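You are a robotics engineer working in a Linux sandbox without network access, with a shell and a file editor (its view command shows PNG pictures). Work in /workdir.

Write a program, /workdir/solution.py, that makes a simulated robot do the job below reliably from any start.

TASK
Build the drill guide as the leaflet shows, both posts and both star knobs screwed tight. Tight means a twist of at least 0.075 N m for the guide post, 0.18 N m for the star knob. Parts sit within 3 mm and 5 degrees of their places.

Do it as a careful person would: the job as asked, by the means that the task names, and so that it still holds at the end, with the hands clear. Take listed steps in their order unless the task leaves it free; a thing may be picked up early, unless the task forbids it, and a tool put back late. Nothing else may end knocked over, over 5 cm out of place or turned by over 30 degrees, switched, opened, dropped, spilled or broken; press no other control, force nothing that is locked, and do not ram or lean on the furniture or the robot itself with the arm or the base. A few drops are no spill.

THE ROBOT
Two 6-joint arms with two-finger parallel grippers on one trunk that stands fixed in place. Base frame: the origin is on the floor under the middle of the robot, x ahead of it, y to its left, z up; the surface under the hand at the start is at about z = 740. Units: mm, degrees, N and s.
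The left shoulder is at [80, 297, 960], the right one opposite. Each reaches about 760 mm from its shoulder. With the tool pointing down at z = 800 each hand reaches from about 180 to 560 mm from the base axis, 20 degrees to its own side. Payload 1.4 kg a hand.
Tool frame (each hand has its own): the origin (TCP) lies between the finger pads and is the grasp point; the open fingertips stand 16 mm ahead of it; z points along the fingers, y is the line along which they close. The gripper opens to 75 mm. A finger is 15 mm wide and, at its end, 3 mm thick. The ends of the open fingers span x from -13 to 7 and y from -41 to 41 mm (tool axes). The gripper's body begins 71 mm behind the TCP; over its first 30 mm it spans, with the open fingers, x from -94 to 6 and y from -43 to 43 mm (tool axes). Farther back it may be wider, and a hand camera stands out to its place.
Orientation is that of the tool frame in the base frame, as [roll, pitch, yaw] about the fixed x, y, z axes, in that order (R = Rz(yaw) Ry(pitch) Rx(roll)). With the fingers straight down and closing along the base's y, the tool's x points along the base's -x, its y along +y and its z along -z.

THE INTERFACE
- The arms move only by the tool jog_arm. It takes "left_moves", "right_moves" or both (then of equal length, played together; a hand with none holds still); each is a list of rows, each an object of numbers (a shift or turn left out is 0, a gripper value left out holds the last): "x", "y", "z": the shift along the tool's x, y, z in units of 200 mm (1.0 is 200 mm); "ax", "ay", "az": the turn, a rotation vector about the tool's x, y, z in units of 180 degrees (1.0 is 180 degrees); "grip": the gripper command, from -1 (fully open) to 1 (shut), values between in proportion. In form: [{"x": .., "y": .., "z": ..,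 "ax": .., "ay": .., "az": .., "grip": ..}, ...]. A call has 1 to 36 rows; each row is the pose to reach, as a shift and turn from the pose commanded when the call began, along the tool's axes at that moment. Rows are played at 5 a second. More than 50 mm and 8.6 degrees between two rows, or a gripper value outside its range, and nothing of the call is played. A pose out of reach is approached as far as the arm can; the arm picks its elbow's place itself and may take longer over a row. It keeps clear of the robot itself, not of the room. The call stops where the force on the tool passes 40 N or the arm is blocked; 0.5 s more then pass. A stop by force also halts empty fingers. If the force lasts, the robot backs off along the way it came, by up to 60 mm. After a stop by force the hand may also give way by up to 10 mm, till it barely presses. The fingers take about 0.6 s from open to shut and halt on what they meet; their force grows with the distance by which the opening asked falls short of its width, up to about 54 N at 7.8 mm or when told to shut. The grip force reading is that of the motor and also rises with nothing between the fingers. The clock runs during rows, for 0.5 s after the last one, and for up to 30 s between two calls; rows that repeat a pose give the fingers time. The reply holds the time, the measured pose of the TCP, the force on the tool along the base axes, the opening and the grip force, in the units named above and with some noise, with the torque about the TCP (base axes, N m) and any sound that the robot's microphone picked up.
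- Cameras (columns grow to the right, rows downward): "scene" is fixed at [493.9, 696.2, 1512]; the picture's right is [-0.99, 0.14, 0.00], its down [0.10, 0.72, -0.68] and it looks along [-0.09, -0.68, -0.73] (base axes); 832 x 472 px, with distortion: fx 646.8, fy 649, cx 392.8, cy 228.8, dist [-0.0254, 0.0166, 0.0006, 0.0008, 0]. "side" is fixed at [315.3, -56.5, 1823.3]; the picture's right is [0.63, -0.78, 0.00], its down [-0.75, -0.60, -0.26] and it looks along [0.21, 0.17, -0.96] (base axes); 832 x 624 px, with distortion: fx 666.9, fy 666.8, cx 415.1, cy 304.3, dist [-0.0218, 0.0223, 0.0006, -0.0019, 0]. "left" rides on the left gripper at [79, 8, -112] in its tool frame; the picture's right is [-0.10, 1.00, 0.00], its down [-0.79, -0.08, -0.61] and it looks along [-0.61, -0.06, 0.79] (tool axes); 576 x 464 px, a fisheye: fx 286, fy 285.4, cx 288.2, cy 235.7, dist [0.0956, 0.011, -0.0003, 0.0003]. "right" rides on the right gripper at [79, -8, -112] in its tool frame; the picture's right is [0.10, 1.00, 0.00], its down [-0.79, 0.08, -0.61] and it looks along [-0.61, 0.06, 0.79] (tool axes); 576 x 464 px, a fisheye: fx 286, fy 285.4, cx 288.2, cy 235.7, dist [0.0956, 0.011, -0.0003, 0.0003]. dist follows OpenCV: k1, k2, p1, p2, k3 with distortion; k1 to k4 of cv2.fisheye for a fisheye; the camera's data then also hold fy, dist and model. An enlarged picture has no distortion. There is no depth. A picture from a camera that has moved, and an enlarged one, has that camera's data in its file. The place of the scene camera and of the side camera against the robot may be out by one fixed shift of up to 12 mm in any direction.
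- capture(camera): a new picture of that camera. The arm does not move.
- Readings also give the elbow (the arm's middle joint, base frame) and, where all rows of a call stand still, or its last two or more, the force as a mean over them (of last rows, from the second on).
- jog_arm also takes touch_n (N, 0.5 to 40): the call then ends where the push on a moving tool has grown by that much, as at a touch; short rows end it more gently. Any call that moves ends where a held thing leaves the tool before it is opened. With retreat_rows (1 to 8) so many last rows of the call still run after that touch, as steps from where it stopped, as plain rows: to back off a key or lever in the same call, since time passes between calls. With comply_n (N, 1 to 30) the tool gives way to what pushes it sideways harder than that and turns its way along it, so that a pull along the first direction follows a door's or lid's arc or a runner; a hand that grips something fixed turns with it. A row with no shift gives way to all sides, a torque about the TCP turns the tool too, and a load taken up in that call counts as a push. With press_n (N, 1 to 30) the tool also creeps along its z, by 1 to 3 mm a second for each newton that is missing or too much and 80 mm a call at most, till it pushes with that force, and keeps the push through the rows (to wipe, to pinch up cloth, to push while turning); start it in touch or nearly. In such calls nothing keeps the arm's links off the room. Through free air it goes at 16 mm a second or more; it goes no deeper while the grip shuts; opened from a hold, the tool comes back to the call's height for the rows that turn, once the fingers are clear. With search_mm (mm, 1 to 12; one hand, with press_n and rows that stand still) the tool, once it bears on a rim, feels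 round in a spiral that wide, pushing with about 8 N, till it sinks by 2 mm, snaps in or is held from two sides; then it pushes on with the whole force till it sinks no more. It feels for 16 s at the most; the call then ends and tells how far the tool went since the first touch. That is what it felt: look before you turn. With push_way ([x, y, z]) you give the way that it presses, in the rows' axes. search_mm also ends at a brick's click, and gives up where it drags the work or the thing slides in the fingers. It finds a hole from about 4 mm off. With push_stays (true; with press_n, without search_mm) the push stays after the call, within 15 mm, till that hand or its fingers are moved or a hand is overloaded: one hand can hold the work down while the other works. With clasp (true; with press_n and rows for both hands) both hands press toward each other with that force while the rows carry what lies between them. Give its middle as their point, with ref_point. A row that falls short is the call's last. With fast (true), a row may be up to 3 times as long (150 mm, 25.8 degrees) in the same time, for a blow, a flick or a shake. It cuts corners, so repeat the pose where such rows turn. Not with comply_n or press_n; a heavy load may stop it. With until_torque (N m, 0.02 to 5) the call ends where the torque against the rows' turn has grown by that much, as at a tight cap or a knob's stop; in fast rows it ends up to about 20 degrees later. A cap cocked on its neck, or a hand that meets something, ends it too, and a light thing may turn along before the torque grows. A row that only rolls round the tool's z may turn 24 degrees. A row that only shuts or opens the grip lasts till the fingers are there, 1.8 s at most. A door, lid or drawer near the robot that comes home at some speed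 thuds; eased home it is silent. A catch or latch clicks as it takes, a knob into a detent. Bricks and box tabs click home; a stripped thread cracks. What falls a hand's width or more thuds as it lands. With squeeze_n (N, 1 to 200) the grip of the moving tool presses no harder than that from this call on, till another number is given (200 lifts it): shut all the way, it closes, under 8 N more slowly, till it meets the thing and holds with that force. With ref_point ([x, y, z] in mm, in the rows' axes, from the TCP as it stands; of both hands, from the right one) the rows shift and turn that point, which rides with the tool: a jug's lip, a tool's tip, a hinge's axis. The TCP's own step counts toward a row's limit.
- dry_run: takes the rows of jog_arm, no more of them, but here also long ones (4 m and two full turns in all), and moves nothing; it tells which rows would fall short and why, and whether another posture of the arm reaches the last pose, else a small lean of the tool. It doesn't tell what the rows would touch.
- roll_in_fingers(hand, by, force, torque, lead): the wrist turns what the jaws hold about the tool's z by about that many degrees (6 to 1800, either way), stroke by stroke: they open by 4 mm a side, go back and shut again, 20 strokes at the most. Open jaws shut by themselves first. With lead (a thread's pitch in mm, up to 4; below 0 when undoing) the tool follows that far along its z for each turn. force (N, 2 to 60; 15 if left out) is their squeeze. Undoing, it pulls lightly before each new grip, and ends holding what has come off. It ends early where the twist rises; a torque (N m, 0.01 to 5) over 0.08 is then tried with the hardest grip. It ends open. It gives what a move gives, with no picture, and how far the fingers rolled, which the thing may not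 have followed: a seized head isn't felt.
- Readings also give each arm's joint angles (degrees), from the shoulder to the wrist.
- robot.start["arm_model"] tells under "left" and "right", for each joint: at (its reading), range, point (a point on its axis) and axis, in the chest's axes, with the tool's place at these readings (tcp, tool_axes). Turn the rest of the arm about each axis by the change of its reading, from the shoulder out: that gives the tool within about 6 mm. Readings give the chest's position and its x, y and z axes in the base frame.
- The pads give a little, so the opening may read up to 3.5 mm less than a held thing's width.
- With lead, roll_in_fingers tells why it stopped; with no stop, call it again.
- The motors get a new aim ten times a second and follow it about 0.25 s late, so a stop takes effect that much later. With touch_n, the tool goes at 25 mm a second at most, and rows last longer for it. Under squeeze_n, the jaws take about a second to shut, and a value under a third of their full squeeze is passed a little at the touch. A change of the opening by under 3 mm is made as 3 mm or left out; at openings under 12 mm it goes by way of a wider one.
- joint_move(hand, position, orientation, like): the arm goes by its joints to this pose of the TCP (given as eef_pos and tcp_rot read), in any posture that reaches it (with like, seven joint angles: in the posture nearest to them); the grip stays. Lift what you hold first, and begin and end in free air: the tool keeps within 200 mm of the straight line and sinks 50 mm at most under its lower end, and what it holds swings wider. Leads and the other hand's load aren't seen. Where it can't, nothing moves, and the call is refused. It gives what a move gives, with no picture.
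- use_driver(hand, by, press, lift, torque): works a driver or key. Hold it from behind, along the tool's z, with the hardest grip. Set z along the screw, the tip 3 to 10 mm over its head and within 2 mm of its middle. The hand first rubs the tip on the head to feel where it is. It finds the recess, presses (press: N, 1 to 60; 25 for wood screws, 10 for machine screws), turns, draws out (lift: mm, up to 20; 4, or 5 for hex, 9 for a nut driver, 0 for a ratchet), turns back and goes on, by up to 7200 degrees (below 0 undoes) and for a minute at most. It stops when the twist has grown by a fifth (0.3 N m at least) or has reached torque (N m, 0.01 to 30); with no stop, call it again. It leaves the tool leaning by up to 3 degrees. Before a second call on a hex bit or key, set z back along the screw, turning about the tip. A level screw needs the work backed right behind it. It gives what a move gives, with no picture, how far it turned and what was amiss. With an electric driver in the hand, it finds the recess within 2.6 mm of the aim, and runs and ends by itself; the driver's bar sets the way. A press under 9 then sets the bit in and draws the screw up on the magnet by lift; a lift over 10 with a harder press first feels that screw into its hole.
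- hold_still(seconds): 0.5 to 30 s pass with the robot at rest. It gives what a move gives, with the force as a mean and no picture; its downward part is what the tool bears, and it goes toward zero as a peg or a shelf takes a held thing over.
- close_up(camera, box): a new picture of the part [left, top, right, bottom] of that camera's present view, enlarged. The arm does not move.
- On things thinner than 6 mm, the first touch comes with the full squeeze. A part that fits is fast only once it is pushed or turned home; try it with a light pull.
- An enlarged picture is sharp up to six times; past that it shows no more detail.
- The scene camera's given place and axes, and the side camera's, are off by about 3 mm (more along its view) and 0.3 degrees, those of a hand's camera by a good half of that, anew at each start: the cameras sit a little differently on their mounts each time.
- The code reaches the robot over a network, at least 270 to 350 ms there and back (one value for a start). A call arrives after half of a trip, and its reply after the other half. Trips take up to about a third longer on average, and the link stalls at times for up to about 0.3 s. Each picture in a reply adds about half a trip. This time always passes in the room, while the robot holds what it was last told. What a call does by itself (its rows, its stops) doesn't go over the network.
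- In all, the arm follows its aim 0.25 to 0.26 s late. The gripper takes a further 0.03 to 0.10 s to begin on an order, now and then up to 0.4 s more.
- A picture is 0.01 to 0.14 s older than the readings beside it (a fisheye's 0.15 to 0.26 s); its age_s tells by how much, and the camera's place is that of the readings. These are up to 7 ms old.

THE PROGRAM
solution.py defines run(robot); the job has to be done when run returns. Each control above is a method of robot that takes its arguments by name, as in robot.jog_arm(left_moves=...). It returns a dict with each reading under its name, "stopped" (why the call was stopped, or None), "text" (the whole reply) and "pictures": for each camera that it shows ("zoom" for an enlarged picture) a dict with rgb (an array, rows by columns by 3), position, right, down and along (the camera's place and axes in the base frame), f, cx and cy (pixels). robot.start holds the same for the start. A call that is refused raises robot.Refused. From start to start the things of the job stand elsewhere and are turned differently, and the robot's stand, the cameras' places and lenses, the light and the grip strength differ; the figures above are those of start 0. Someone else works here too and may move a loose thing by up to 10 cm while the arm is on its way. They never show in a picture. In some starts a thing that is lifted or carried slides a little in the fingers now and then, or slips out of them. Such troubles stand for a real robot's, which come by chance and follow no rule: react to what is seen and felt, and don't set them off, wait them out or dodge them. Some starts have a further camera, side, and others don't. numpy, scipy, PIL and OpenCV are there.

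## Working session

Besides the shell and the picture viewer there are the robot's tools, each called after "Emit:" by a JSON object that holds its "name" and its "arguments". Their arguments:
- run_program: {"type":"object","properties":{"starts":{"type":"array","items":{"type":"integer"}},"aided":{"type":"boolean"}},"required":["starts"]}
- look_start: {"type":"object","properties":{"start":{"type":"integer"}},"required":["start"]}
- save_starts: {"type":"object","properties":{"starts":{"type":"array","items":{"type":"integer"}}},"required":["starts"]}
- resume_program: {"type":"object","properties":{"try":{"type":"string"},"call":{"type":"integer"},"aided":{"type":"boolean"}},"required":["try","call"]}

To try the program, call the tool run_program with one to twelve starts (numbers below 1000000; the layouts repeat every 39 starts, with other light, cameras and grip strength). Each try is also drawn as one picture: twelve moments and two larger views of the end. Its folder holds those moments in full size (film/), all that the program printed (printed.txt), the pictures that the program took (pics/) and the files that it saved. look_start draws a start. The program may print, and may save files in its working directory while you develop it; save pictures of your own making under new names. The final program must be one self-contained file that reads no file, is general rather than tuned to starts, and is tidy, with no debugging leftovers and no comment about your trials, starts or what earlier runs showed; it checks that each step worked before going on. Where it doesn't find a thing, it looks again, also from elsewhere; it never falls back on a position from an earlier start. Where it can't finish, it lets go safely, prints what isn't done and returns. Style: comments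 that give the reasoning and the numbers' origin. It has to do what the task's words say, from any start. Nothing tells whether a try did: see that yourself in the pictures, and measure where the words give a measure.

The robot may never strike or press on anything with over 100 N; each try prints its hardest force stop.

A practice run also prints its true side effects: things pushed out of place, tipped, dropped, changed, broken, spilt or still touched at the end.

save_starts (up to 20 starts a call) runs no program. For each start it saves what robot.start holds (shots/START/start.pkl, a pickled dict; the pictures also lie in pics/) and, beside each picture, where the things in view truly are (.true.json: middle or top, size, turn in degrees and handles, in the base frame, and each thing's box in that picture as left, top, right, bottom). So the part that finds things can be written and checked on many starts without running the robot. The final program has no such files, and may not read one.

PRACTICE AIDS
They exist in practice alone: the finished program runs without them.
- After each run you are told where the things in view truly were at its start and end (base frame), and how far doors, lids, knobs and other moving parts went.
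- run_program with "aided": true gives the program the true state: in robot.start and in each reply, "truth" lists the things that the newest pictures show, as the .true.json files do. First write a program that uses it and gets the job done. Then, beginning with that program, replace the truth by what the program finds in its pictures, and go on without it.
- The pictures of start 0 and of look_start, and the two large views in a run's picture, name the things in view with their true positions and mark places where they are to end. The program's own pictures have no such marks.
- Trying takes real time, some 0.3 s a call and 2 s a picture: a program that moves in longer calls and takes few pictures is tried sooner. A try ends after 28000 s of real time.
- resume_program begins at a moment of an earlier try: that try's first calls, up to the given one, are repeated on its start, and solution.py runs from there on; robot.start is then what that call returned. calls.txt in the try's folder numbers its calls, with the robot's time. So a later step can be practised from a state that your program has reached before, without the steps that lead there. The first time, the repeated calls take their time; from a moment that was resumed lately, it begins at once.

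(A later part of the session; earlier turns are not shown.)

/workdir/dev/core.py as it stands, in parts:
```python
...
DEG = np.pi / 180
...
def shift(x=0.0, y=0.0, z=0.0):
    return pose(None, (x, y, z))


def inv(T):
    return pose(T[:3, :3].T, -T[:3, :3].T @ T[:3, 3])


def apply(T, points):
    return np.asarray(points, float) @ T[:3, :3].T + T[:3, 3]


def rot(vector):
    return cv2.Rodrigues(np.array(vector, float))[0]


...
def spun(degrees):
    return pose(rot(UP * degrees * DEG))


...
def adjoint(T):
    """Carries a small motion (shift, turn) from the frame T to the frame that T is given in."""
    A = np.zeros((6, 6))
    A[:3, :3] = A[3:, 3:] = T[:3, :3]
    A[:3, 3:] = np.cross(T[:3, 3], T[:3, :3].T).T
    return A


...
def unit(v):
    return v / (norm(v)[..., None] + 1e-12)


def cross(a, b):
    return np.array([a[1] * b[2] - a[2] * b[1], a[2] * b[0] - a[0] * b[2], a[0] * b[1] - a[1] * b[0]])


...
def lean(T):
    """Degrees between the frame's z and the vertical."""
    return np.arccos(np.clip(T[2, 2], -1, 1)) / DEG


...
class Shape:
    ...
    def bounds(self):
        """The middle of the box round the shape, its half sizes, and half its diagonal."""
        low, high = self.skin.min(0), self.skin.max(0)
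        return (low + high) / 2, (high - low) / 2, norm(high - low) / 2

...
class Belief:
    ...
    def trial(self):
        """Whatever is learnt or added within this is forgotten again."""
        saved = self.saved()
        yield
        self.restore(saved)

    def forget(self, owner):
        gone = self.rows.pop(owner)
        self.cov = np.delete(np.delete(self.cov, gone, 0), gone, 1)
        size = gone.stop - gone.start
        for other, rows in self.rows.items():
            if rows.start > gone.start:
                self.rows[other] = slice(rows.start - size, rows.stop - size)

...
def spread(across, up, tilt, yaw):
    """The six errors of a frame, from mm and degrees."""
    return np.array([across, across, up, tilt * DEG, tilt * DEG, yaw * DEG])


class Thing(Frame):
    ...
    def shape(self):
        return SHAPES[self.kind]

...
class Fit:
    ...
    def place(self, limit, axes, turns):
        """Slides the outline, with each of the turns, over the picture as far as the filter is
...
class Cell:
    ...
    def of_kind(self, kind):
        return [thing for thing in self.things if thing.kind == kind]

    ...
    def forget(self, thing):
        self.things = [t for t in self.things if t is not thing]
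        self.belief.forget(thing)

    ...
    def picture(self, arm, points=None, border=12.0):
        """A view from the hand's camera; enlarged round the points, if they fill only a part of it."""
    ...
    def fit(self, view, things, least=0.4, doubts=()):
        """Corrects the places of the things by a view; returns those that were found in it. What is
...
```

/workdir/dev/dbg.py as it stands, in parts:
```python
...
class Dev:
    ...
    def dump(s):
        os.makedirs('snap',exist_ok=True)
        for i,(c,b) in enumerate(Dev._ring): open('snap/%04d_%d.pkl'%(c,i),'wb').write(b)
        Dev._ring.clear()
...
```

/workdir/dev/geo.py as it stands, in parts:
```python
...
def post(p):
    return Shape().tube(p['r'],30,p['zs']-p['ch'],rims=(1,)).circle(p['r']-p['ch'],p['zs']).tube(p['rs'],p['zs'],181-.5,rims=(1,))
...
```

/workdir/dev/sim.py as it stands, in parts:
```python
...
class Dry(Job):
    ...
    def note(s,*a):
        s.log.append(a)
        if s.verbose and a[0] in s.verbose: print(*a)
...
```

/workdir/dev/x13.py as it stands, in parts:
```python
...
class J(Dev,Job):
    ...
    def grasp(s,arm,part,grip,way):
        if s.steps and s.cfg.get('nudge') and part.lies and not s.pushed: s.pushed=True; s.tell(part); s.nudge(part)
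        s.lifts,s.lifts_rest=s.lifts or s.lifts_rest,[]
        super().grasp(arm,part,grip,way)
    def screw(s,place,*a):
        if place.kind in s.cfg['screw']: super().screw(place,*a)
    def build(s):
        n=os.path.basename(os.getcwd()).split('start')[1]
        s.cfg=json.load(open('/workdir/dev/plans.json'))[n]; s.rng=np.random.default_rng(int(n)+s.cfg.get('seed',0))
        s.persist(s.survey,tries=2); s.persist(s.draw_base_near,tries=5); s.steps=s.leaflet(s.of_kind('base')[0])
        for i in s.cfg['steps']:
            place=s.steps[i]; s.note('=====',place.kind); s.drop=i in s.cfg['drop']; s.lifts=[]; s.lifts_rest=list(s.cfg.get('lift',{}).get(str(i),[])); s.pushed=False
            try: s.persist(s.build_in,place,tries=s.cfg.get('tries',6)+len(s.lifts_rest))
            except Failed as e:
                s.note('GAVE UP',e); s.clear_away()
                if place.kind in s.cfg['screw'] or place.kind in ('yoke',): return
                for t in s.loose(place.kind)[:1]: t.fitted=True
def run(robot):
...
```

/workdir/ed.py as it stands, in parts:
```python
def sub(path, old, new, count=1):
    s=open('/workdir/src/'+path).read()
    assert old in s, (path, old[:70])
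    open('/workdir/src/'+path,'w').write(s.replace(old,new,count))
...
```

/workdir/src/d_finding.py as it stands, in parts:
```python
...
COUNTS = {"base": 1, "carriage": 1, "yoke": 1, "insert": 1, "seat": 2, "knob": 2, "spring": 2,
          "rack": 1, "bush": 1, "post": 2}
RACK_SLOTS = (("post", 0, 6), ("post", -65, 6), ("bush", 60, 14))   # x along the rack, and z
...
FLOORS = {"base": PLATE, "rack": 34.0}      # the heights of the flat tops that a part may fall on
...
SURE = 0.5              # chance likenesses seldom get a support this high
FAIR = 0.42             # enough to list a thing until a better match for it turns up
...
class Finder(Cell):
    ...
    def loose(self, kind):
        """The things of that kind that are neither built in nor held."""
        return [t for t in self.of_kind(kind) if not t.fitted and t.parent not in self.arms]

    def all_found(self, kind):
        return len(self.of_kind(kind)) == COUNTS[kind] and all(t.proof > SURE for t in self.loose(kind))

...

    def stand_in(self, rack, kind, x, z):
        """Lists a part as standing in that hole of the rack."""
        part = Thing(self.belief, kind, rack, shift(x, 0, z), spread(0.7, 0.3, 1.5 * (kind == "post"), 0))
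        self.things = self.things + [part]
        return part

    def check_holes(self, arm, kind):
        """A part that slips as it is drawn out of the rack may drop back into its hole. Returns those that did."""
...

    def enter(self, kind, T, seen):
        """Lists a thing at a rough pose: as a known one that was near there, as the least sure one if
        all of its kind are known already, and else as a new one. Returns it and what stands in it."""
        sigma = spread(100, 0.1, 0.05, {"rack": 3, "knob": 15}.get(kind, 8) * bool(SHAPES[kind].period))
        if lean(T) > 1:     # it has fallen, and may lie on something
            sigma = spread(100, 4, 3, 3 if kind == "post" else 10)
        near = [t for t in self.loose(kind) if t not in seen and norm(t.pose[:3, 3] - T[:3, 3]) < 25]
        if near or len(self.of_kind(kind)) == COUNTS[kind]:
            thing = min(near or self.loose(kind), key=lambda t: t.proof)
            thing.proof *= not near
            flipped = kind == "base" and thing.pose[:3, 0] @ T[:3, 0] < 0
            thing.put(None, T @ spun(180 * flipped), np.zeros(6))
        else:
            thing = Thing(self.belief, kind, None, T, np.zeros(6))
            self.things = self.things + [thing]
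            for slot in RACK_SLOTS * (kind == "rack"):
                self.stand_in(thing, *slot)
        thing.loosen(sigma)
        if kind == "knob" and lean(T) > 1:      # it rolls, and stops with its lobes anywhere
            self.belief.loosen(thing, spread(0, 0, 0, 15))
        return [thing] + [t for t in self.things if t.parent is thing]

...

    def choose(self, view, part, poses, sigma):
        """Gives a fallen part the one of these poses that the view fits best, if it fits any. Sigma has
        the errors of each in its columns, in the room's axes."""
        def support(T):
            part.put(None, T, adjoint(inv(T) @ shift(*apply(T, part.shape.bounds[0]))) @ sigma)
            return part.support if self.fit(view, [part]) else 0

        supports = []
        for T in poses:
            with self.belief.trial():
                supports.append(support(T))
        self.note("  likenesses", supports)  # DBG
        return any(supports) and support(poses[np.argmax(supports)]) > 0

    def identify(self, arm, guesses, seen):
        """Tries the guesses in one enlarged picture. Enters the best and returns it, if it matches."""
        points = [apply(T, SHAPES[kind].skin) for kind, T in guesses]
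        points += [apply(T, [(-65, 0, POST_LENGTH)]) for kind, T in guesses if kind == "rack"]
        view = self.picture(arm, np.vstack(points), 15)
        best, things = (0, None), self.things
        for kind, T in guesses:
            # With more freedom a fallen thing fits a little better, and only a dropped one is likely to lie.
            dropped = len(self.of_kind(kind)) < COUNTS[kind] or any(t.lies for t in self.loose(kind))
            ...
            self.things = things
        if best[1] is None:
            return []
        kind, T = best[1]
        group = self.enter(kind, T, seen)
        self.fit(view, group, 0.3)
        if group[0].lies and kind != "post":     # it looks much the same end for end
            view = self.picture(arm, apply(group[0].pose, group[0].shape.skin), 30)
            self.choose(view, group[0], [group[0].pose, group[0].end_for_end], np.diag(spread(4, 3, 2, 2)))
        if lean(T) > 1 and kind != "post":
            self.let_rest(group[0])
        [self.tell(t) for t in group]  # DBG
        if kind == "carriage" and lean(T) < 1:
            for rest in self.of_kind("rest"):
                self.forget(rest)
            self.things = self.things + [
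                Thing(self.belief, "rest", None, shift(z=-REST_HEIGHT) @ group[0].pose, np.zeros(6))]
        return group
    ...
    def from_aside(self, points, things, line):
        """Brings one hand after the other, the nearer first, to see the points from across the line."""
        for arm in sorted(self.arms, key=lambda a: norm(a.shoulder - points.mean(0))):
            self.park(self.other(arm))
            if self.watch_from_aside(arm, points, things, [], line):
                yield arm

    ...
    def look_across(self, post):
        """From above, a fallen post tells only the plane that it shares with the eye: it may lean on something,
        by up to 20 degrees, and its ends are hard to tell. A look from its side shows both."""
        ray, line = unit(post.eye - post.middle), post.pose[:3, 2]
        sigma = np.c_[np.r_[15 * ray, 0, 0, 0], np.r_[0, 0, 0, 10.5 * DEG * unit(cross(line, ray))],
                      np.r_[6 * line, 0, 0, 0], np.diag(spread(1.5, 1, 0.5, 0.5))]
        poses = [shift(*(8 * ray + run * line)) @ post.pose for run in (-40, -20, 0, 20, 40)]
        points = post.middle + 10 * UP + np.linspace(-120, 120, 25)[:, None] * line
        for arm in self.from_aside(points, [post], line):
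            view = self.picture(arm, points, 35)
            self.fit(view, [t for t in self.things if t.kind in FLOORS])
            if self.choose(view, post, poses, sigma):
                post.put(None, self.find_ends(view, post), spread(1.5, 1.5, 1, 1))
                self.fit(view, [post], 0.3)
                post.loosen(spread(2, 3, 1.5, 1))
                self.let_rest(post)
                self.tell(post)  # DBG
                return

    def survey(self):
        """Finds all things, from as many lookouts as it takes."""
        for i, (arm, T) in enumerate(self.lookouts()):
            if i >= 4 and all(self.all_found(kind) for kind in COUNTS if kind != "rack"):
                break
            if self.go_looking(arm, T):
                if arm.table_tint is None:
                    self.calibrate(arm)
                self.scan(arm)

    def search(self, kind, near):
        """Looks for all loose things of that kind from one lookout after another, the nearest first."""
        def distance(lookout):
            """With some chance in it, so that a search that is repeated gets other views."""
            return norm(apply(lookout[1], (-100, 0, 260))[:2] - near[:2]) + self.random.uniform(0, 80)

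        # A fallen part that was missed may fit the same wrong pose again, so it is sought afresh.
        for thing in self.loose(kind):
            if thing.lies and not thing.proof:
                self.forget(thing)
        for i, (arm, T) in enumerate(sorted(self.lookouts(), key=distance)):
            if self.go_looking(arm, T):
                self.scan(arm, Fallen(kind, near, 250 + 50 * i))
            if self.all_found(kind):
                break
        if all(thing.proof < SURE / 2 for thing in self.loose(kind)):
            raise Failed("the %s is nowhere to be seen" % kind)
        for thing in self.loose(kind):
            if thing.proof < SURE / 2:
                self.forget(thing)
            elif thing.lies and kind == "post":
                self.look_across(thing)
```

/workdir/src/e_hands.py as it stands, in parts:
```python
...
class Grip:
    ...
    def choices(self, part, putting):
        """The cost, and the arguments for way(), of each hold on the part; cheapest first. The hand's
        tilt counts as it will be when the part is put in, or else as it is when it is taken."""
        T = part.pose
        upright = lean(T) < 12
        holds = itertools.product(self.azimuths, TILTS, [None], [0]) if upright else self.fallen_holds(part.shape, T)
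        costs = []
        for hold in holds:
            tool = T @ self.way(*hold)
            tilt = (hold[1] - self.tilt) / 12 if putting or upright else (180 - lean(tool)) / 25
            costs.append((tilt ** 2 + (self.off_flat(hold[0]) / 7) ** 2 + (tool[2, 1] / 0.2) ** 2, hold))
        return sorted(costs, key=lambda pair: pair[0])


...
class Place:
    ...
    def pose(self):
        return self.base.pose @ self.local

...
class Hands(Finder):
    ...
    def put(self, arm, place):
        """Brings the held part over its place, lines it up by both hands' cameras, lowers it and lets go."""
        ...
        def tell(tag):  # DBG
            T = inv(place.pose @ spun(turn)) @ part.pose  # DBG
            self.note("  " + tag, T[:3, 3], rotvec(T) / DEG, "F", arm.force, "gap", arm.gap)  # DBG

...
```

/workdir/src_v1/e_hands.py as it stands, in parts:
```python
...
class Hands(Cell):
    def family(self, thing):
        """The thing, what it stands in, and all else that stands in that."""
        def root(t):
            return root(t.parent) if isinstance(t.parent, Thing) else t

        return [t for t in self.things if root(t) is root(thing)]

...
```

```bash
cd /workdir; cat > /tmp/e.py <<'EOF'
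from ed import sub, between
s=open('src/d_finding.py').read()
a=s.index('    def stand_in(self'); b=s.index('    def enter(self')
s=s[:a]+'''    def stand_in(self, rack, kind, x, z):
        """Lists a part as standing in that hole of the rack."""
        part = Thing(self.belief, kind, rack, shift(x, 0, z), spread(0.7, 0.3, 1.5 * (kind == "post"), 0))
        self.things = self.things + [part]
        return part

'''+s[b:]
a=s.index('    def choose(self'); b=s.index('    def identify(self')
s=s[:a]+'''    def choose(self, view, part, options, least=0.4):
        """Gives the part the one of the options that the view fits best, if it fits any. Each has the
        arguments for put()."""
        def support(option):
            part.put(*option)
            return part.support if self.fit(view, [part], least) else 0

        supports = []
        for option in options:
            with self.belief.trial():
                supports.append(support(option))
        self.note("choose", part.kind, np.array(supports))  # DBG
        return any(supports) and support(options[np.argmax(supports)]) > 0

    @staticmethod
    def on_table(part, poses, sigma):
        """Options for a fallen part. Sigma has the errors of each pose in its columns, in the room's axes."""
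        return [(None, T, adjoint(inv(T) @ shift(*apply(T, part.shape.bounds[0]))) @ sigma) for T in poses]

    @staticmethod
    def in_hole(rack, kind, x, z):
        """Options for a part that has dropped back into its hole. A post may also catch in the mouth: with
        10 mm of its 10 mm wide thread in a 13 mm hole, it leans by 25 to 30 degrees."""
        slanted = pose(rot([27 * DEG, 0, 0])) @ shift(z=-10)
        return [(rack, shift(x, 0, z), spread(1.5, 0.5, 1.5 * (kind == "post"), 0))] + [
            (rack, shift(x, 0, FLOORS["rack"]) @ spun(azimuth) @ slanted, spread(1.5, 1.5, 4.5, 0))
            for azimuth in range(0, 360, 20) if kind == "post"]

    def check_holes(self, arm, kind):
        """A part that slips as it is drawn out of the rack may drop back. Returns those that did."""
        found = []
        for rack, (belongs, x, z) in itertools.product(self.of_kind("rack"), RACK_SLOTS):
            taken = any(t.parent is rack and abs(t.local[0, 3] - x) < 20 and t.proof > SURE for t in self.things)
            if belongs == kind and not taken and not self.all_found(kind):
                options, new = self.in_hole(rack, kind, x, z), len(self.of_kind(kind)) < COUNTS[kind]
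                part = self.stand_in(rack, kind, x, z) if new else min(self.loose(kind), key=lambda t: t.proof)
                view = self.picture(arm, np.vstack([apply(rack.pose @ T, part.shape.skin) for _, T, _ in options]), 20)
                if self.choose(view, part, options, max(FAIR, part.proof + 0.03)):
                    found.append(part)
                    self.tell(part)  # DBG
                elif new:
                    self.forget(part)
                self.note("HOLE", kind, x, part in found, part.support)  # DBG
        return found

'''+s[b:]
open('src/d_finding.py','w').write(s)
sub('d_finding.py','''            self.choose(view, group[0], [group[0].pose, group[0].end_for_end], np.diag(spread(4, 3, 2, 2)))
''','''            poses = [group[0].pose, group[0].end_for_end]
            self.choose(view, group[0], self.on_table(group[0], poses, np.diag(spread(4, 3, 2, 2))))
''')
sub('d_finding.py','''            if self.choose(view, post, poses, sigma):
''','''            if self.choose(view, post, self.on_table(post, poses, sigma)):
''')
sub('d_finding.py','''    def survey(self):
''','''    def check_lean(self, post):
        """Of a post in the rack, too, one view tells only the plane that it shares with the eye."""
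        rack, line = post.parent, post.middle - post.eye
        slot = min(RACK_SLOTS, key=lambda slot: abs(slot[1] - post.local[0, 3]))
        normal = unit(cross(post.pose[:3, 2], line)) @ rack.pose[:3, :3]
        options = [option for option in self.in_hole(rack, *slot) if abs(option[1][:3, 2] @ normal) < np.sin(6 * DEG)]
        options.append((rack, post.local, spread(1.5, 1.5, 3, 0)))
        points = np.vstack([apply(rack.pose @ T, post.shape.skin) for _, T, _ in options])
        for arm in self.from_aside(points, self.family(rack), line):
            view = self.picture(arm, points, 35)
            self.fit(view, [rack])
            if self.choose(view, post, options):
                self.tell(post)  # DBG
                return

    def survey(self):
''')
sub('d_finding.py','''            if thing.lies and not thing.proof:
                self.forget(thing)
        for i, (arm, T)''','''            if lean(thing.pose) > 12 and not thing.proof:
                self.forget(thing)
        sure = [thing for thing in self.loose(kind) if thing.proof > SURE]
        for i, (arm, T)''')
sub('d_finding.py','''                self.look_across(thing)
''','''                self.look_across(thing)
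            elif kind == "post" and thing.root.kind == "rack" and thing not in sure:
                self.check_lean(thing)
''')
sub('e_hands.py','''        upright = lean(T) < 12
''','''        upright = lean(T) < 12 or part.root.kind == "rack"
''')
EOF
PYTHONPATH=. python3 /tmp/e.py && ./build.sh && python3 final.py /tmp/s.py; grep -n "self.choose(" src/*.py | cut -c1-140
python3 - <<'EOF'
s=open('dev/x13.py').read()
s=s.replace("""        s.lifts,s.lifts_rest=s.lifts or s.lifts_rest,[]
""","""        s.lifts,s.lifts_rest=s.lifts or s.lifts_rest,[]
        if s.cfg.get('only_upright') and (lean(part.pose)>10 or not part.parent): s.lifts=[]
""")
s=s.replace("if place.kind in s.cfg['screw'] or place.kind in ('yoke',): return","if place.kind in s.cfg['screw'] or place.kind in ('yoke',): return\n                if not s.loose(place.kind): continue")
open('dev/x13.py','w').write(s)
import json
plans={}
for n in range(120,130):
    lift={"1":[4,4],"2":[4]*5,"3":[4]*5}
    plans[str(n)]={"steps":[0,1,2,3],"drop":[],"screw":[],"tries":4,"lift":lift,"only_upright":True}
json.dump(plans,open('dev/plans.json','w'))
EOF
sed -n 24,40p dev/x13.py; sed -n 1,60p dev/lab.py
```

```text
2646 lines; longest 120 over120: 0
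src/d_finding.py:245:                if self.choose(view, part, options, max(FAIR, part.proof + 0.03)):
src/d_finding.py:280:            self.choose(view, group[0], self.on_table(group[0], poses, np.diag(spread(4, 3, 2, 2))))
src/d_finding.py:437:            if self.choose(view, post, self.on_table(post, poses, sigma)):
src/d_finding.py:456:            if self.choose(view, post, options):
    def screw(s,place,*a):
        if place.kind in s.cfg['screw']: super().screw(place,*a)
    def build(s):
        n=os.path.basename(os.getcwd()).split('start')[1]
        s.cfg=json.load(open('/workdir/dev/plans.json'))[n]; s.rng=np.random.default_rng(int(n)+s.cfg.get('seed',0))
        s.persist(s.survey,tries=2); s.persist(s.draw_base_near,tries=5); s.steps=s.leaflet(s.of_kind('base')[0])
        for i in s.cfg['steps']:
            place=s.steps[i]; s.note('=====',place.kind); s.drop=i in s.cfg['drop']; s.lifts=[]; s.lifts_rest=list(s.cfg.get('lift',{}).get(str(i),[])); s.pushed=False
            try: s.persist(s.build_in,place,tries=s.cfg.get('tries',6)+len(s.lifts_rest))
            except Failed as e:
                s.note('GAVE UP',e); s.clear_away()
                if place.kind in s.cfg['screw'] or place.kind in ('yoke',): return
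                if not s.loose(place.kind): continue
                for t in s.loose(place.kind)[:1]: t.fitted=True
def run(robot):
    s=J(robot); s.truth=robot.start.get('truth',{}); t0=time.time()
    try:
"""Fits things to one recorded picture, offline."""
from errdata import *
import sys; sys.path.insert(0,'/tmp')
def find(run,ov):
    o=cv2.imread(sorted(glob.glob(f'/workdir/runs/{run}/ov/{ov}*'))[-1]); best=None; s=lambda i:cv2.resize(i,(40,40),interpolation=cv2.INTER_AREA)
    c=int(ov[:4]); fs=[f for f in sorted(glob.glob(f'/workdir/runs/{run}/pics/*.png')) if c-3<=int(os.path.basename(f).split('_')[0])<=c*1.35+10]
    for f in fs:
        i=cv2.imread(f)
        if i.shape==o.shape:
            d=np.abs(s((i/255.)**0.7*255)-s(o)).mean()
            if best is None or d<best[0]: best=d,f
    return best[1]
def scene(run,f,side,gap=75,loose=1):
    n=int(run.split('start')[1])%39; start=pickle.load(open(f'/workdir/shots/{n}/start.pkl','rb')); pic=json.load(open(f[:-3]+'json'))
    c=Cell.__new__(Cell); c.belief=Belief(); c.note=c.draw=lambda *a:None; c.fixtures=[]; c.things=[]
    a=FreeArm(c.belief,side,start); c.arms=[a,a]; a.solids=lambda s=a.solids:s()[:3]; a.read=camera_pose(pic)@inv(a.mount); a.gap=gap
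    c.belief.reset(a,a.ERRORS*loose)
    pic['rgb']=np.array(Image.open(f).convert('RGB')); v=View(pic,a); a.table_tint=np.median(v.tint,(0,1))
    return c,a,v
from dbg import *
def snap(path):
    d,pic,side,idx,a,k=pickle.load(open('/workdir/runs/'+path,'rb'))
    c=Job.__new__(Job); c.__dict__.update(d); c.note=c.draw=c.tell=lambda *a:None
    arm=c.arms[side=='right']; v=View(pic,arm); c.picture=lambda *a,**k:v
    return c,arm,v,[c.things[i] for i in idx],a,k
def show(c,v,things,name,k=1):
    overlay(v,things,lambda t:c.blockers(v.arm,t),'/workdir/pics/'+name+'.png',k=k)
```

Emit:
{"name": "run_program", "arguments": {"starts": [120,121,122,123,124,125,126,127,128,129], "aided": true}}

```text
start 120: the program ran to its end; ended at 932 s after 511 calls; force stops 0; side effects: none; picture: runs/042_start120/film.png
truly, at the start (base frame, mm): drill guide base middle [407.0, 15.0, 753.0], turned -94.0 degrees; centre insert middle [412.0, 142.0, 752.0], turned -91.0 degrees; drill bush middle [569.0, 140.0, 770.0], turned -104.0 degrees; spring seat middle [356.0, 151.0, 747.0], turned -74.0 degrees; return spring middle [307.0, 223.0, 767.0], turned -107.0 degrees; spring seat middle [393.0, 231.0, 747.0], turned -125.0 degrees; return spring middle [341.0, 305.0, 767.0], turned -84.0 degrees; chuck carriage middle [610.0, -140.0, 806.0], turned -105.0 degrees; top yoke middle [423.0, -191.0, 748.0], turned -53.0 degrees; guide post middle [599.0, 261.0, 836.0], turned -14.0 degrees; star knob middle [556.0, -301.0, 750.0], turned -27.0 degrees; guide post middle [583.0, 198.0, 836.0], turned -14.0 degrees; star knob middle [408.0, -324.0, 750.0], turned 21.0 degrees; carriage rest middle [610.0, -140.0, 776.0], turned -105.0 degrees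; post rack middle [583.0, 198.0, 757.0], turned -104.0 degrees
truly, at the end (base frame, mm): drill guide base middle [359.0, -2.0, 753.0], turned -90.0 degrees; centre insert middle [360.0, -2.0, 757.0], turned -125.0 degrees; drill bush middle [360.0, -1.0, 765.0], turned -102.0 degrees; spring seat middle [344.0, 163.0, 747.0], turned -66.0 degrees; return spring middle [307.0, 223.0, 767.0], turned -107.0 degrees; spring seat middle [393.0, 231.0, 747.0], turned -125.0 degrees; return spring middle [341.0, 305.0, 767.0], turned -84.0 degrees; chuck carriage middle [610.0, -140.0, 806.0], turned -105.0 degrees; top yoke middle [423.0, -191.0, 748.0], turned -53.0 degrees; guide post middle [359.0, -62.0, 847.0], turned -18.0 degrees; star knob middle [556.0, -301.0, 750.0], turned -27.0 degrees; guide post middle [359.0, 58.0, 847.0], turned -116.0 degrees; star knob middle [408.0, -324.0, 750.0], turned 21.0 degrees; post rack middle [583.0, 198.0, 757.0], turned -104.0 degrees
Trying again: the insert is no longer where it was
Trying again: the bush was dropped
Trying again: the bush is not in its place
Trying again: the post was dropped
Trying again: the post can't be brought to its place from where it seems to be
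Trying again: things have moved round the post
Trying again: the post did not come between the fingers
Trying again: the post is no longer where it was
Trying again: the post was dropped

start 121: the program ran to its end; ended at 1350 s after 756 calls; force stops 0; side effects: none; picture: runs/042_start121/film.png
truly, at the start (base frame, mm): drill guide base middle [502.0, 37.0, 753.0], turned -110.0 degrees; centre insert middle [556.0, 183.0, 752.0], turned -76.0 degrees; drill bush middle [680.0, 116.0, 770.0], turned -106.0 degrees; spring seat middle [472.0, 260.0, 747.0], turned -76.0 degrees; return spring middle [397.0, 219.0, 767.0], turned -61.0 degrees; spring seat middle [505.0, 337.0, 747.0], turned -55.0 degrees; return spring middle [588.0, 292.0, 767.0], turned -63.0 degrees; chuck carriage middle [677.0, -186.0, 806.0], turned -88.0 degrees; top yoke middle [402.0, -175.0, 748.0], turned -71.0 degrees; guide post middle [714.0, 237.0, 836.0], turned -16.0 degrees; star knob middle [556.0, -267.0, 750.0], turned 10.0 degrees; guide post middle [696.0, 174.0, 836.0], turned -16.0 degrees; star knob middle [509.0, -367.0, 750.0], turned 20.0 degrees; post rack middle [696.0, 174.0, 757.0], turned -106.0 degrees
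truly, at the end (base frame, mm): drill guide base middle [366.0, 22.0, 753.0], turned -91.0 degrees; centre insert middle [366.0, 22.0, 757.0], turned -124.0 degrees; drill bush middle [367.0, 22.0, 765.0], turned -150.0 degrees; spring seat middle [472.0, 260.0, 747.0], turned -76.0 degrees; return spring middle [397.0, 219.0, 767.0], turned -61.0 degrees; spring seat middle [505.0, 337.0, 747.0], turned -55.0 degrees; return spring middle [588.0, 292.0, 767.0], turned -63.0 degrees; chuck carriage middle [677.0, -186.0, 806.0], turned -88.0 degrees; top yoke middle [402.0, -175.0, 748.0], turned -71.0 degrees; guide post middle [779.0, 208.0, 815.0], turned -5.0 degrees; star knob middle [556.0, -267.0, 750.0], turned 10.0 degrees; guide post middle [778.0, 112.0, 746.0], turned 0.0 degrees; star knob middle [509.0, -367.0, 750.0], turned 20.0 degrees
Trying again: the bush was dropped
Trying again: the bush was dropped
Trying again: the post was dropped
Trying again: the post can't be brought to its place from where it seems to be
Trying again: the post can't be brought to its place from where it seems to be
Trying again: the post can't be brought to its place from where it seems to be
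Trying again: the post can't be brought to its place from where it seems to be
Trying again: the post can't be brought to its place from where it seems to be
Trying again: the post was dropped
Trying again: the post is nowhere to be seen
Trying again: the post can't be brought to its place from where it seems to be
Trying again: the post can't be brought to its place from where it seems to be
Trying again: the post can't be brought to its place from where it seems to be
Trying again: the post can't be brought to its place from where it seems to be
Trying again: the post can't be brought to its place from where it seems to be
Trying again: the post can't be brought to its place from where it seems to be
Trying again: the post can't be brought to its place from where it seems to be
Trying again: the post can't be brought to its place from where it seems to be

start 122: the program ran to its end; ended at 475 s after 297 calls; force stops 0; side effects: none; picture: runs/042_start122/film.png
truly, at the start (base frame, mm): drill guide base middle [398.0, -46.0, 753.0], turned -93.0 degrees; centre insert middle [369.0, 139.0, 752.0], turned -52.0 degrees; drill bush middle [583.0, 165.0, 770.0], turned -90.0 degrees; spring seat middle [622.0, 90.0, 747.0], turned -97.0 degrees; return spring middle [483.0, 141.0, 767.0], turned -61.0 degrees; spring seat middle [499.0, 203.0, 747.0], turned -67.0 degrees; return spring middle [409.0, 227.0, 767.0], turned -122.0 degrees; chuck carriage middle [639.0, -227.0, 806.0], turned -74.0 degrees; top yoke middle [523.0, -249.0, 748.0], turned -82.0 degrees; guide post middle [582.0, 290.0, 836.0], turned 0.0 degrees; star knob middle [299.0, -307.0, 750.0], turned -9.0 degrees; guide post middle [583.0, 225.0, 836.0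], turned 0.0 degrees; star knob middle [424.0, -240.0, 750.0], turned -7.0 degrees
truly, at the end (base frame, mm): drill guide base middle [356.0, -4.0, 753.0], turned -88.0 degrees; centre insert middle [357.0, -4.0, 757.0], turned -94.0 degrees; drill bush middle [357.0, -5.0, 765.0], turned -180.0 degrees; spring seat middle [622.0, 90.0, 747.0], turned -97.0 degrees; return spring middle [483.0, 141.0, 767.0], turned -61.0 degrees; spring seat middle [419.0, 170.0, 747.0], turned -105.0 degrees; return spring middle [401.0, 224.0, 767.0], turned -122.0 degrees; chuck carriage middle [639.0, -227.0, 806.0], turned -74.0 degrees; top yoke middle [523.0, -249.0, 748.0], turned -82.0 degrees; guide post middle [354.0, 56.0, 847.0], turned -90.0 degrees; star knob middle [299.0, -307.0, 750.0], turned -9.0 degrees; guide post middle [358.0, -64.0, 847.0], turned -174.0 degrees; star knob middle [424.0, -240.0, 750.0], turned -7.0 degrees; post rack middle [582.0, 224.0, 757.0], turned -90.0 degrees; carriage rest middle [639.0, -227.0, 776.0], turned -74.0 degrees
Trying again: the bush was dropped
Trying again: the bush was dropped
Trying again: the post was dropped
Trying again: the post was dropped
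Trying again: the post was dropped
Trying again: the post was dropped

start 123: the program ran to its end; ended at 928 s after 605 calls; force stops 0; side effects: none; picture: runs/042_start123/film.png
truly, at the start (base frame, mm): drill guide base middle [406.0, -28.0, 753.0], turned -85.0 degrees; centre insert middle [361.0, 113.0, 752.0], turned -68.0 degrees; drill bush middle [601.0, 124.0, 770.0], turned -94.0 degrees; spring seat middle [462.0, 171.0, 747.0], turned -79.0 degrees; return spring middle [341.0, 210.0, 767.0], turned -91.0 degrees; spring seat middle [480.0, 300.0, 747.0], turned -111.0 degrees; return spring middle [355.0, 280.0, 767.0], turned -75.0 degrees; chuck carriage middle [583.0, -169.0, 806.0], turned -100.0 degrees; top yoke middle [395.0, -229.0, 748.0], turned -111.0 degrees; guide post middle [609.0, 248.0, 836.0], turned -4.0 degrees; star knob middle [545.0, -294.0, 750.0], turned -24.0 degrees; guide post middle [604.0, 184.0, 836.0], turned -4.0 degrees; star knob middle [520.0, -364.0, 750.0], turned 29.0 degrees; post rack middle [605.0, 184.0, 757.0], turned -94.0 degrees
truly, at the end (base frame, mm): drill guide base middle [405.0, -31.0, 753.0], turned -83.0 degrees; centre insert middle [405.0, -31.0, 757.0], turned -55.0 degrees; drill bush middle [406.0, -31.0, 765.0], turned -151.0 degrees; spring seat middle [462.0, 171.0, 747.0], turned -79.0 degrees; return spring middle [341.0, 210.0, 767.0], turned -91.0 degrees; spring seat middle [480.0, 300.0, 747.0], turned -111.0 degrees; return spring middle [355.0, 280.0, 767.0], turned -75.0 degrees; chuck carriage middle [583.0, -169.0, 806.0], turned -100.0 degrees; top yoke middle [395.0, -229.0, 748.0], turned -111.0 degrees; guide post middle [412.0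, -90.0, 847.0], turned -46.0 degrees; star knob middle [545.0, -294.0, 750.0], turned -24.0 degrees; guide post middle [423.0, 33.0, 834.0], turned -172.0 degrees; star knob middle [520.0, -364.0, 750.0], turned 29.0 degrees; carriage rest middle [583.0, -169.0, 776.0], turned -100.0 degrees; post rack middle [604.0, 183.0, 757.0], turned -93.0 degrees
Trying again: the bush was dropped
Trying again: the bush was dropped
Trying again: the post was dropped
Trying again: the post was dropped
Trying again: the post would not go in
Trying again: the post would not go in
Trying again: the post is not in its place
Trying again: things have moved round the post
Trying again: the post can't be brought to its place from where it seems to be
Trying again: the post can't be brought to its place from where it seems to be
Trying again: things have moved round the post

start 124: the program ran to its end; ended at 806 s after 345 calls; force stops 0; side effects: none; picture: runs/042_start124/film.png
truly, at the start (base frame, mm): drill guide base middle [413.0, -28.0, 753.0], turned -119.0 degrees; centre insert middle [359.0, 145.0, 752.0], turned -58.0 degrees; drill bush middle [599.0, 24.0, 770.0], turned -86.0 degrees; spring seat middle [382.0, 246.0, 747.0], turned -126.0 degrees; return spring middle [480.0, 136.0, 767.0], turned -72.0 degrees; spring seat middle [446.0, 242.0, 747.0], turned -63.0 degrees; return spring middle [561.0, 235.0, 767.0], turned -126.0 degrees; chuck carriage middle [669.0, -180.0, 806.0], turned -88.0 degrees; top yoke middle [443.0, -251.0, 748.0], turned -67.0 degrees; guide post middle [590.0, 148.0, 836.0], turned 4.0 degrees; star knob middle [337.0, -356.0, 750.0], turned -33.0 degrees; guide post middle [595.0, 83.0, 836.0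], turned 4.0 degrees; star knob middle [478.0, -416.0, 750.0], turned 22.0 degrees; post rack middle [595.0, 83.0, 757.0], turned -86.0 degrees; carriage rest middle [669.0, -180.0, 776.0], turned -88.0 degrees
truly, at the end (base frame, mm): drill guide base middle [356.0, 3.0, 753.0], turned -90.0 degrees; centre insert middle [356.0, 3.0, 757.0], turned -57.0 degrees; drill bush middle [357.0, 2.0, 765.0], turned -121.0 degrees; spring seat middle [382.0, 246.0, 747.0], turned -126.0 degrees; return spring middle [480.0, 136.0, 767.0], turned -72.0 degrees; spring seat middle [446.0, 242.0, 747.0], turned -63.0 degrees; return spring middle [561.0, 235.0, 767.0], turned -126.0 degrees; chuck carriage middle [669.0, -180.0, 806.0], turned -88.0 degrees; top yoke middle [443.0, -251.0, 748.0], turned -67.0 degrees; guide post middle [598.0, 146.0, 836.0], turned 6.0 degrees; star knob middle [337.0, -356.0, 750.0], turned -33.0 degrees; guide post middle [694.0, 136.0, 746.0], turned -23.0 degrees; star knob middle [478.0, -416.0, 750.0], turned 22.0 degrees
Trying again: the bush was dropped
Trying again: the bush was dropped
Trying again: the post was dropped
Trying again: the post was dropped
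Trying again: the post was dropped
Trying again: the post can't be brought to its place from where it seems to be
Trying again: the post can't be brought to its place from where it seems to be
Trying again: the post can't be brought to its place from where it seems to be
Trying again: the post can't be brought to its place from where it seems to be
Trying again: the post can't be brought to its place from where it seems to be
Trying again: the post can't be brought to its place from where it seems to be
Trying again: the post can't be brought to its place from where it seems to be
Trying again: the post can't be brought to its place from where it seems to be
Trying again: the post can't be brought to its place from where it seems to be
Trying again: the post can't be brought to its place from where it seems to be
Trying again: the post can't be brought to its place from where it seems to be
Trying again: the post can't be brought to its place from where it seems to be
Trying again: the post can't be brought to its place from where it seems to be

start 125: the program ran to its end; ended at 790 s after 356 calls; force stops 0; side effects: none; picture: runs/042_start125/film.png
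truly, at the start (base frame, mm): drill guide base middle [430.0, 38.0, 753.0], turned -97.0 degrees; centre insert middle [379.0, 177.0, 752.0], turned -84.0 degrees; drill bush middle [622.0, 200.0, 770.0], turned -71.0 degrees; spring seat middle [440.0, 162.0, 747.0], turned -93.0 degrees; return spring middle [397.0, 234.0, 767.0], turned -119.0 degrees; spring seat middle [456.0, 310.0, 747.0], turned -59.0 degrees; return spring middle [353.0, 271.0, 767.0], turned -77.0 degrees; chuck carriage middle [618.0, -122.0, 806.0], turned -80.0 degrees; top yoke middle [332.0, -173.0, 748.0], turned -81.0 degrees; guide post middle [582.0, 319.0, 836.0], turned 19.0 degrees; star knob middle [406.0, -284.0, 750.0], turned -9.0 degrees; guide post middle [603.0, 257.0, 836.0], turned 19.0 degrees; star knob middle [609.0, -262.0, 750.0], turned 1.0 degrees; post rack middle [603.0, 257.0, 757.0], turned -71.0 degrees; carriage rest middle [618.0, -122.0, 776.0], turned -80.0 degrees
truly, at the end (base frame, mm): drill guide base middle [362.0, 23.0, 753.0], turned -90.0 degrees; centre insert middle [363.0, 23.0, 757.0], turned -69.0 degrees; drill bush middle [363.0, 23.0, 765.0], turned -149.0 degrees; spring seat middle [440.0, 162.0, 747.0], turned -93.0 degrees; return spring middle [397.0, 234.0, 767.0], turned -119.0 degrees; spring seat middle [456.0, 310.0, 747.0], turned -59.0 degrees; return spring middle [353.0, 271.0, 767.0], turned -77.0 degrees; chuck carriage middle [618.0, -122.0, 806.0], turned -80.0 degrees; top yoke middle [332.0, -173.0, 748.0], turned -81.0 degrees; guide post middle [579.0, 324.0, 836.0], turned 18.0 degrees; star knob middle [406.0, -284.0, 750.0], turned -9.0 degrees; guide post middle [701.0, 224.0, 746.0], turned -159.0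 degrees; star knob middle [609.0, -262.0, 750.0], turned 1.0 degrees; post rack middle [603.0, 257.0, 757.0], turned -71.0 degrees
Trying again: the bush was dropped
Trying again: the bush was dropped
Trying again: the post was dropped
Trying again: the post was dropped
Trying again: the post was dropped
Trying again: the post was dropped
Trying again: the post was dropped
Trying again: the post is no longer where it was
Trying again: the post is no longer where it was
Trying again: the post is no longer where it was
Trying again: the post is no longer where it was
Trying again: things have moved round the post
Trying again: the post is no longer where it was
Trying again: things have moved round the post
Trying again: the post is no longer where it was
Trying again: the post is no longer where it was
Trying again: the post is no longer where it was
Trying again: the post is no longer where it was

start 126: the program ran to its end; ended at 1336 s after 831 calls; force stops 0; side effects: none; picture: runs/042_start126/film.png
truly, at the start (base frame, mm): drill guide base middle [458.0, 146.0, 753.0], turned -84.0 degrees; centre insert middle [570.0, 288.0, 752.0], turned -93.0 degrees; drill bush middle [692.0, 225.0, 770.0], turned -86.0 degrees; spring seat middle [555.0, 343.0, 747.0], turned -87.0 degrees; return spring middle [356.0, 226.0, 767.0], turned -53.0 degrees; spring seat middle [477.0, 348.0, 747.0], turned -84.0 degrees; return spring middle [603.0, 367.0, 767.0], turned -78.0 degrees; chuck carriage middle [630.0, 10.0, 806.0], turned -100.0 degrees; top yoke middle [460.0, -98.0, 748.0], turned -82.0 degrees; guide post middle [683.0, 350.0, 836.0], turned 4.0 degrees; star knob middle [357.0, -219.0, 750.0], turned 8.0 degrees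; guide post middle [688.0, 285.0, 836.0], turned 4.0 degrees; star knob middle [521.0, -242.0, 750.0], turned 21.0 degrees; carriage rest middle [630.0, 10.0, 776.0], turned -100.0 degrees
truly, at the end (base frame, mm): drill guide base middle [337.0, -2.0, 753.0], turned -90.0 degrees; centre insert middle [337.0, -2.0, 757.0], turned -130.0 degrees; drill bush middle [702.0, 227.0, 781.0], turned -88.0 degrees; spring seat middle [555.0, 343.0, 747.0], turned -87.0 degrees; return spring middle [356.0, 226.0, 767.0], turned -53.0 degrees; spring seat middle [477.0, 348.0, 747.0], turned -84.0 degrees; return spring middle [603.0, 367.0, 767.0], turned -78.0 degrees; chuck carriage middle [630.0, 10.0, 806.0], turned -100.0 degrees; top yoke middle [460.0, -98.0, 748.0], turned -82.0 degrees; guide post middle [683.0, 350.0, 836.0], turned 4.0 degrees; star knob middle [357.0, -219.0, 750.0], turned 8.0 degrees; guide post middle [763.0, 292.0, 812.0], turned -1.0 degrees; star knob middle [521.0, -242.0, 750.0], turned 21.0 degrees
Trying again: the base slipped out of the fingers
Trying again: the bush was dropped
Trying again: the bush was dropped
Trying again: the bush is nowhere to be seen
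Trying again: the bush can't be brought to its place from where it seems to be
Trying again: the bush is nowhere to be seen
Trying again: the post was dropped
Trying again: the post can't be brought to its place from where it seems to be
Trying again: the post can't be brought to its place from where it seems to be
Trying again: the post can't be brought to its place from where it seems to be
Trying again: the post can't be brought to its place from where it seems to be
Trying again: the post can't be brought to its place from where it seems to be
Trying again: the post can't be brought to its place from where it seems to be
Trying again: the post can't be brought to its place from where it seems to be
Trying again: the post can't be brought to its place from where it seems to be
Trying again: the post can't be brought to its place from where it seems to be
Trying again: the post can't be brought to its place from where it seems to be
Trying again: the post can't be brought to its place from where it seems to be
Trying again: the post can't be brought to its place from where it seems to be
Trying again: the post can't be brought to its place from where it seems to be
Trying again: the post can't be brought to its place from where it seems to be
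Trying again: the post can't be brought to its place from where it seems to be

start 127: the program ran to its end; ended at 795 s after 391 calls; force stops 0; side effects: none; picture: runs/042_start127/film.png
truly, at the start (base frame, mm): drill guide base middle [428.0, -5.0, 753.0], turned -96.0 degrees; centre insert middle [350.0, 141.0, 752.0], turned -63.0 degrees; drill bush middle [587.0, 21.0, 770.0], turned -85.0 degrees; spring seat middle [416.0, 205.0, 747.0], turned -65.0 degrees; return spring middle [474.0, 133.0, 767.0], turned -97.0 degrees; spring seat middle [482.0, 245.0, 747.0], turned -76.0 degrees; return spring middle [411.0, 271.0, 767.0], turned -72.0 degrees; chuck carriage middle [577.0, -250.0, 806.0], turned -89.0 degrees; top yoke middle [383.0, -259.0, 748.0], turned -84.0 degrees; guide post middle [575.0, 145.0, 836.0], turned 5.0 degrees; star knob middle [464.0, -254.0, 750.0], turned -28.0 degrees; guide post middle [581.0, 81.0, 836.0], turned 5.0 degrees; star knob middle [475.0, -395.0, 750.0], turned -36.0 degrees; carriage rest middle [577.0, -250.0, 776.0], turned -89.0 degrees; post rack middle [581.0, 81.0, 757.0], turned -85.0 degrees
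truly, at the end (base frame, mm): drill guide base middle [361.0, 0.0, 753.0], turned -90.0 degrees; centre insert middle [362.0, -1.0, 757.0], turned -54.0 degrees; drill bush middle [362.0, -1.0, 765.0], turned -56.0 degrees; spring seat middle [416.0, 205.0, 747.0], turned -65.0 degrees; return spring middle [474.0, 133.0, 767.0], turned -97.0 degrees; spring seat middle [482.0, 245.0, 747.0], turned -76.0 degrees; return spring middle [411.0, 271.0, 767.0], turned -72.0 degrees; chuck carriage middle [577.0, -250.0, 806.0], turned -89.0 degrees; top yoke middle [383.0, -259.0, 748.0], turned -84.0 degrees; guide post middle [361.0, -60.0, 847.0], turned 12.0 degrees; star knob middle [464.0, -254.0, 750.0], turned -28.0 degrees; guide post middle [681.0, 85.0, 746.0], turned -31.0 degrees; star knob middle [475.0, -395.0, 750.0], turned -36.0 degrees; carriage rest middle [577.0, -250.0, 776.0], turned -89.0 degrees
Trying again: the bush was dropped
Trying again: the bush slipped out of the fingers
Trying again: the bush can't be brought to its place from where it seems to be
Trying again: the post was dropped
Trying again: the post was dropped
Trying again: the post can't be brought to its place from where it seems to be
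Trying again: the post can't be brought to its place from where it seems to be
Trying again: the post is no longer where it was
Trying again: the post can't be brought to its place from where it seems to be
Trying again: the post can't be brought to its place from where it seems to be
Trying again: the post can't be brought to its place from where it seems to be
Trying again: the post can't be brought to its place from where it seems to be

start 128: the program ran to its end; ended at 478 s after 292 calls; force stops 0; side effects: none; picture: runs/042_start128/film.png
truly, at the start (base frame, mm): drill guide base middle [425.0, -22.0, 753.0], turned -114.0 degrees; centre insert middle [421.0, 146.0, 752.0], turned -103.0 degrees; drill bush middle [592.0, 154.0, 770.0], turned -81.0 degrees; spring seat middle [480.0, 143.0, 747.0], turned -91.0 degrees; return spring middle [386.0, 207.0, 767.0], turned -78.0 degrees; spring seat middle [464.0, 262.0, 747.0], turned -69.0 degrees; return spring middle [361.0, 247.0, 767.0], turned -69.0 degrees; chuck carriage middle [635.0, -117.0, 806.0], turned -119.0 degrees; top yoke middle [383.0, -255.0, 748.0], turned -71.0 degrees; guide post middle [571.0, 277.0, 836.0], turned 9.0 degrees; star knob middle [394.0, -370.0, 750.0], turned 34.0 degrees; guide post middle [582.0, 213.0, 836.0], turned 9.0 degrees; star knob middle [474.0, -259.0, 750.0], turned 12.0 degrees; post rack middle [582.0, 213.0, 757.0], turned -81.0 degrees
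truly, at the end (base frame, mm): drill guide base middle [359.0, 6.0, 753.0], turned -90.0 degrees; centre insert middle [359.0, 5.0, 757.0], turned -131.0 degrees; drill bush middle [359.0, 5.0, 765.0], turned -162.0 degrees; spring seat middle [480.0, 143.0, 747.0], turned -91.0 degrees; return spring middle [386.0, 207.0, 767.0], turned -78.0 degrees; spring seat middle [464.0, 262.0, 747.0], turned -69.0 degrees; return spring middle [361.0, 247.0, 767.0], turned -69.0 degrees; chuck carriage middle [635.0, -117.0, 806.0], turned -119.0 degrees; top yoke middle [383.0, -255.0, 748.0], turned -71.0 degrees; guide post middle [359.0, -54.0, 847.0], turned -37.0 degrees; star knob middle [394.0, -370.0, 750.0], turned 34.0 degrees; guide post middle [359.0, 66.0, 847.0], turned -15.0 degrees; star knob middle [474.0, -259.0, 750.0], turned 12.0 degrees; post rack middle [581.0, 213.0, 757.0], turned -80.0 degrees
Trying again: the bush was dropped
Trying again: the bush was dropped
Trying again: the post was dropped
Trying again: the post was dropped
Trying again: the post was dropped
Trying again: the post was dropped
Trying again: the post was dropped

start 129: the program ran to its end; ended at 826 s after 356 calls; force stops 0; side effects: none; picture: runs/042_start129/film.png
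truly, at the start (base frame, mm): drill guide base middle [475.0, -98.0, 753.0], turned -103.0 degrees; centre insert middle [412.0, 107.0, 752.0], turned -103.0 degrees; drill bush middle [632.0, 111.0, 770.0], turned -116.0 degrees; spring seat middle [503.0, 163.0, 747.0], turned -59.0 degrees; return spring middle [472.0, 84.0, 767.0], turned -90.0 degrees; spring seat middle [550.0, 176.0, 747.0], turned -99.0 degrees; return spring middle [479.0, 230.0, 767.0], turned -98.0 degrees; chuck carriage middle [685.0, -187.0, 806.0], turned -53.0 degrees; top yoke middle [483.0, -292.0, 748.0], turned -96.0 degrees; guide post middle [687.0, 224.0, 836.0], turned -26.0 degrees; star knob middle [587.0, -340.0, 750.0], turned -32.0 degrees; guide post middle [659.0, 165.0, 836.0], turned -26.0 degrees; star knob middle [538.0, -414.0, 750.0], turned -13.0 degrees; post rack middle [659.0, 165.0, 757.0], turned -116.0 degrees
truly, at the end (base frame, mm): drill guide base middle [362.0, -36.0, 753.0], turned -91.0 degrees; centre insert middle [363.0, -36.0, 757.0], turned -112.0 degrees; drill bush middle [363.0, -36.0, 765.0], turned -144.0 degrees; spring seat middle [503.0, 163.0, 747.0], turned -59.0 degrees; return spring middle [472.0, 84.0, 767.0], turned -90.0 degrees; spring seat middle [550.0, 176.0, 747.0], turned -99.0 degrees; return spring middle [479.0, 230.0, 767.0], turned -98.0 degrees; chuck carriage middle [685.0, -187.0, 806.0], turned -53.0 degrees; top yoke middle [483.0, -292.0, 748.0], turned -96.0 degrees; guide post middle [779.0, 179.0, 764.0], turned -166.0 degrees; star knob middle [587.0, -340.0, 750.0], turned -32.0 degrees; guide post middle [658.0, 165.0, 836.0], turned -27.0 degrees; star knob middle [538.0, -414.0, 750.0], turned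 -13.0 degrees
Trying again: the bush was dropped
Trying again: the post was dropped
Trying again: the post can't be brought to its place from where it seems to be
Trying again: the post can't be brought to its place from where it seems to be
Trying again: the post can't be brought to its place from where it seems to be
Trying again: the post can't be brought to its place from where it seems to be
Trying again: the post can't be brought to its place from where it seems to be
Trying again: the post can't be brought to its place from where it seems to be
Trying again: the post can't be brought to its place from where it seems to be
Trying again: the post can't be brought to its place from where it seems to be
Trying again: the post can't be brought to its place from where it seems to be
Trying again: the post can't be brought to its place from where it seems to be
Trying again: the post can't be brought to its place from where it seems to be
Trying again: the post can't be brought to its place from where it seems to be
Trying again: the post can't be brought to its place from where it seems to be
Trying again: the post can't be brought to its place from where it seems to be
Trying again: the post can't be brought to its place from where it seems to be
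```

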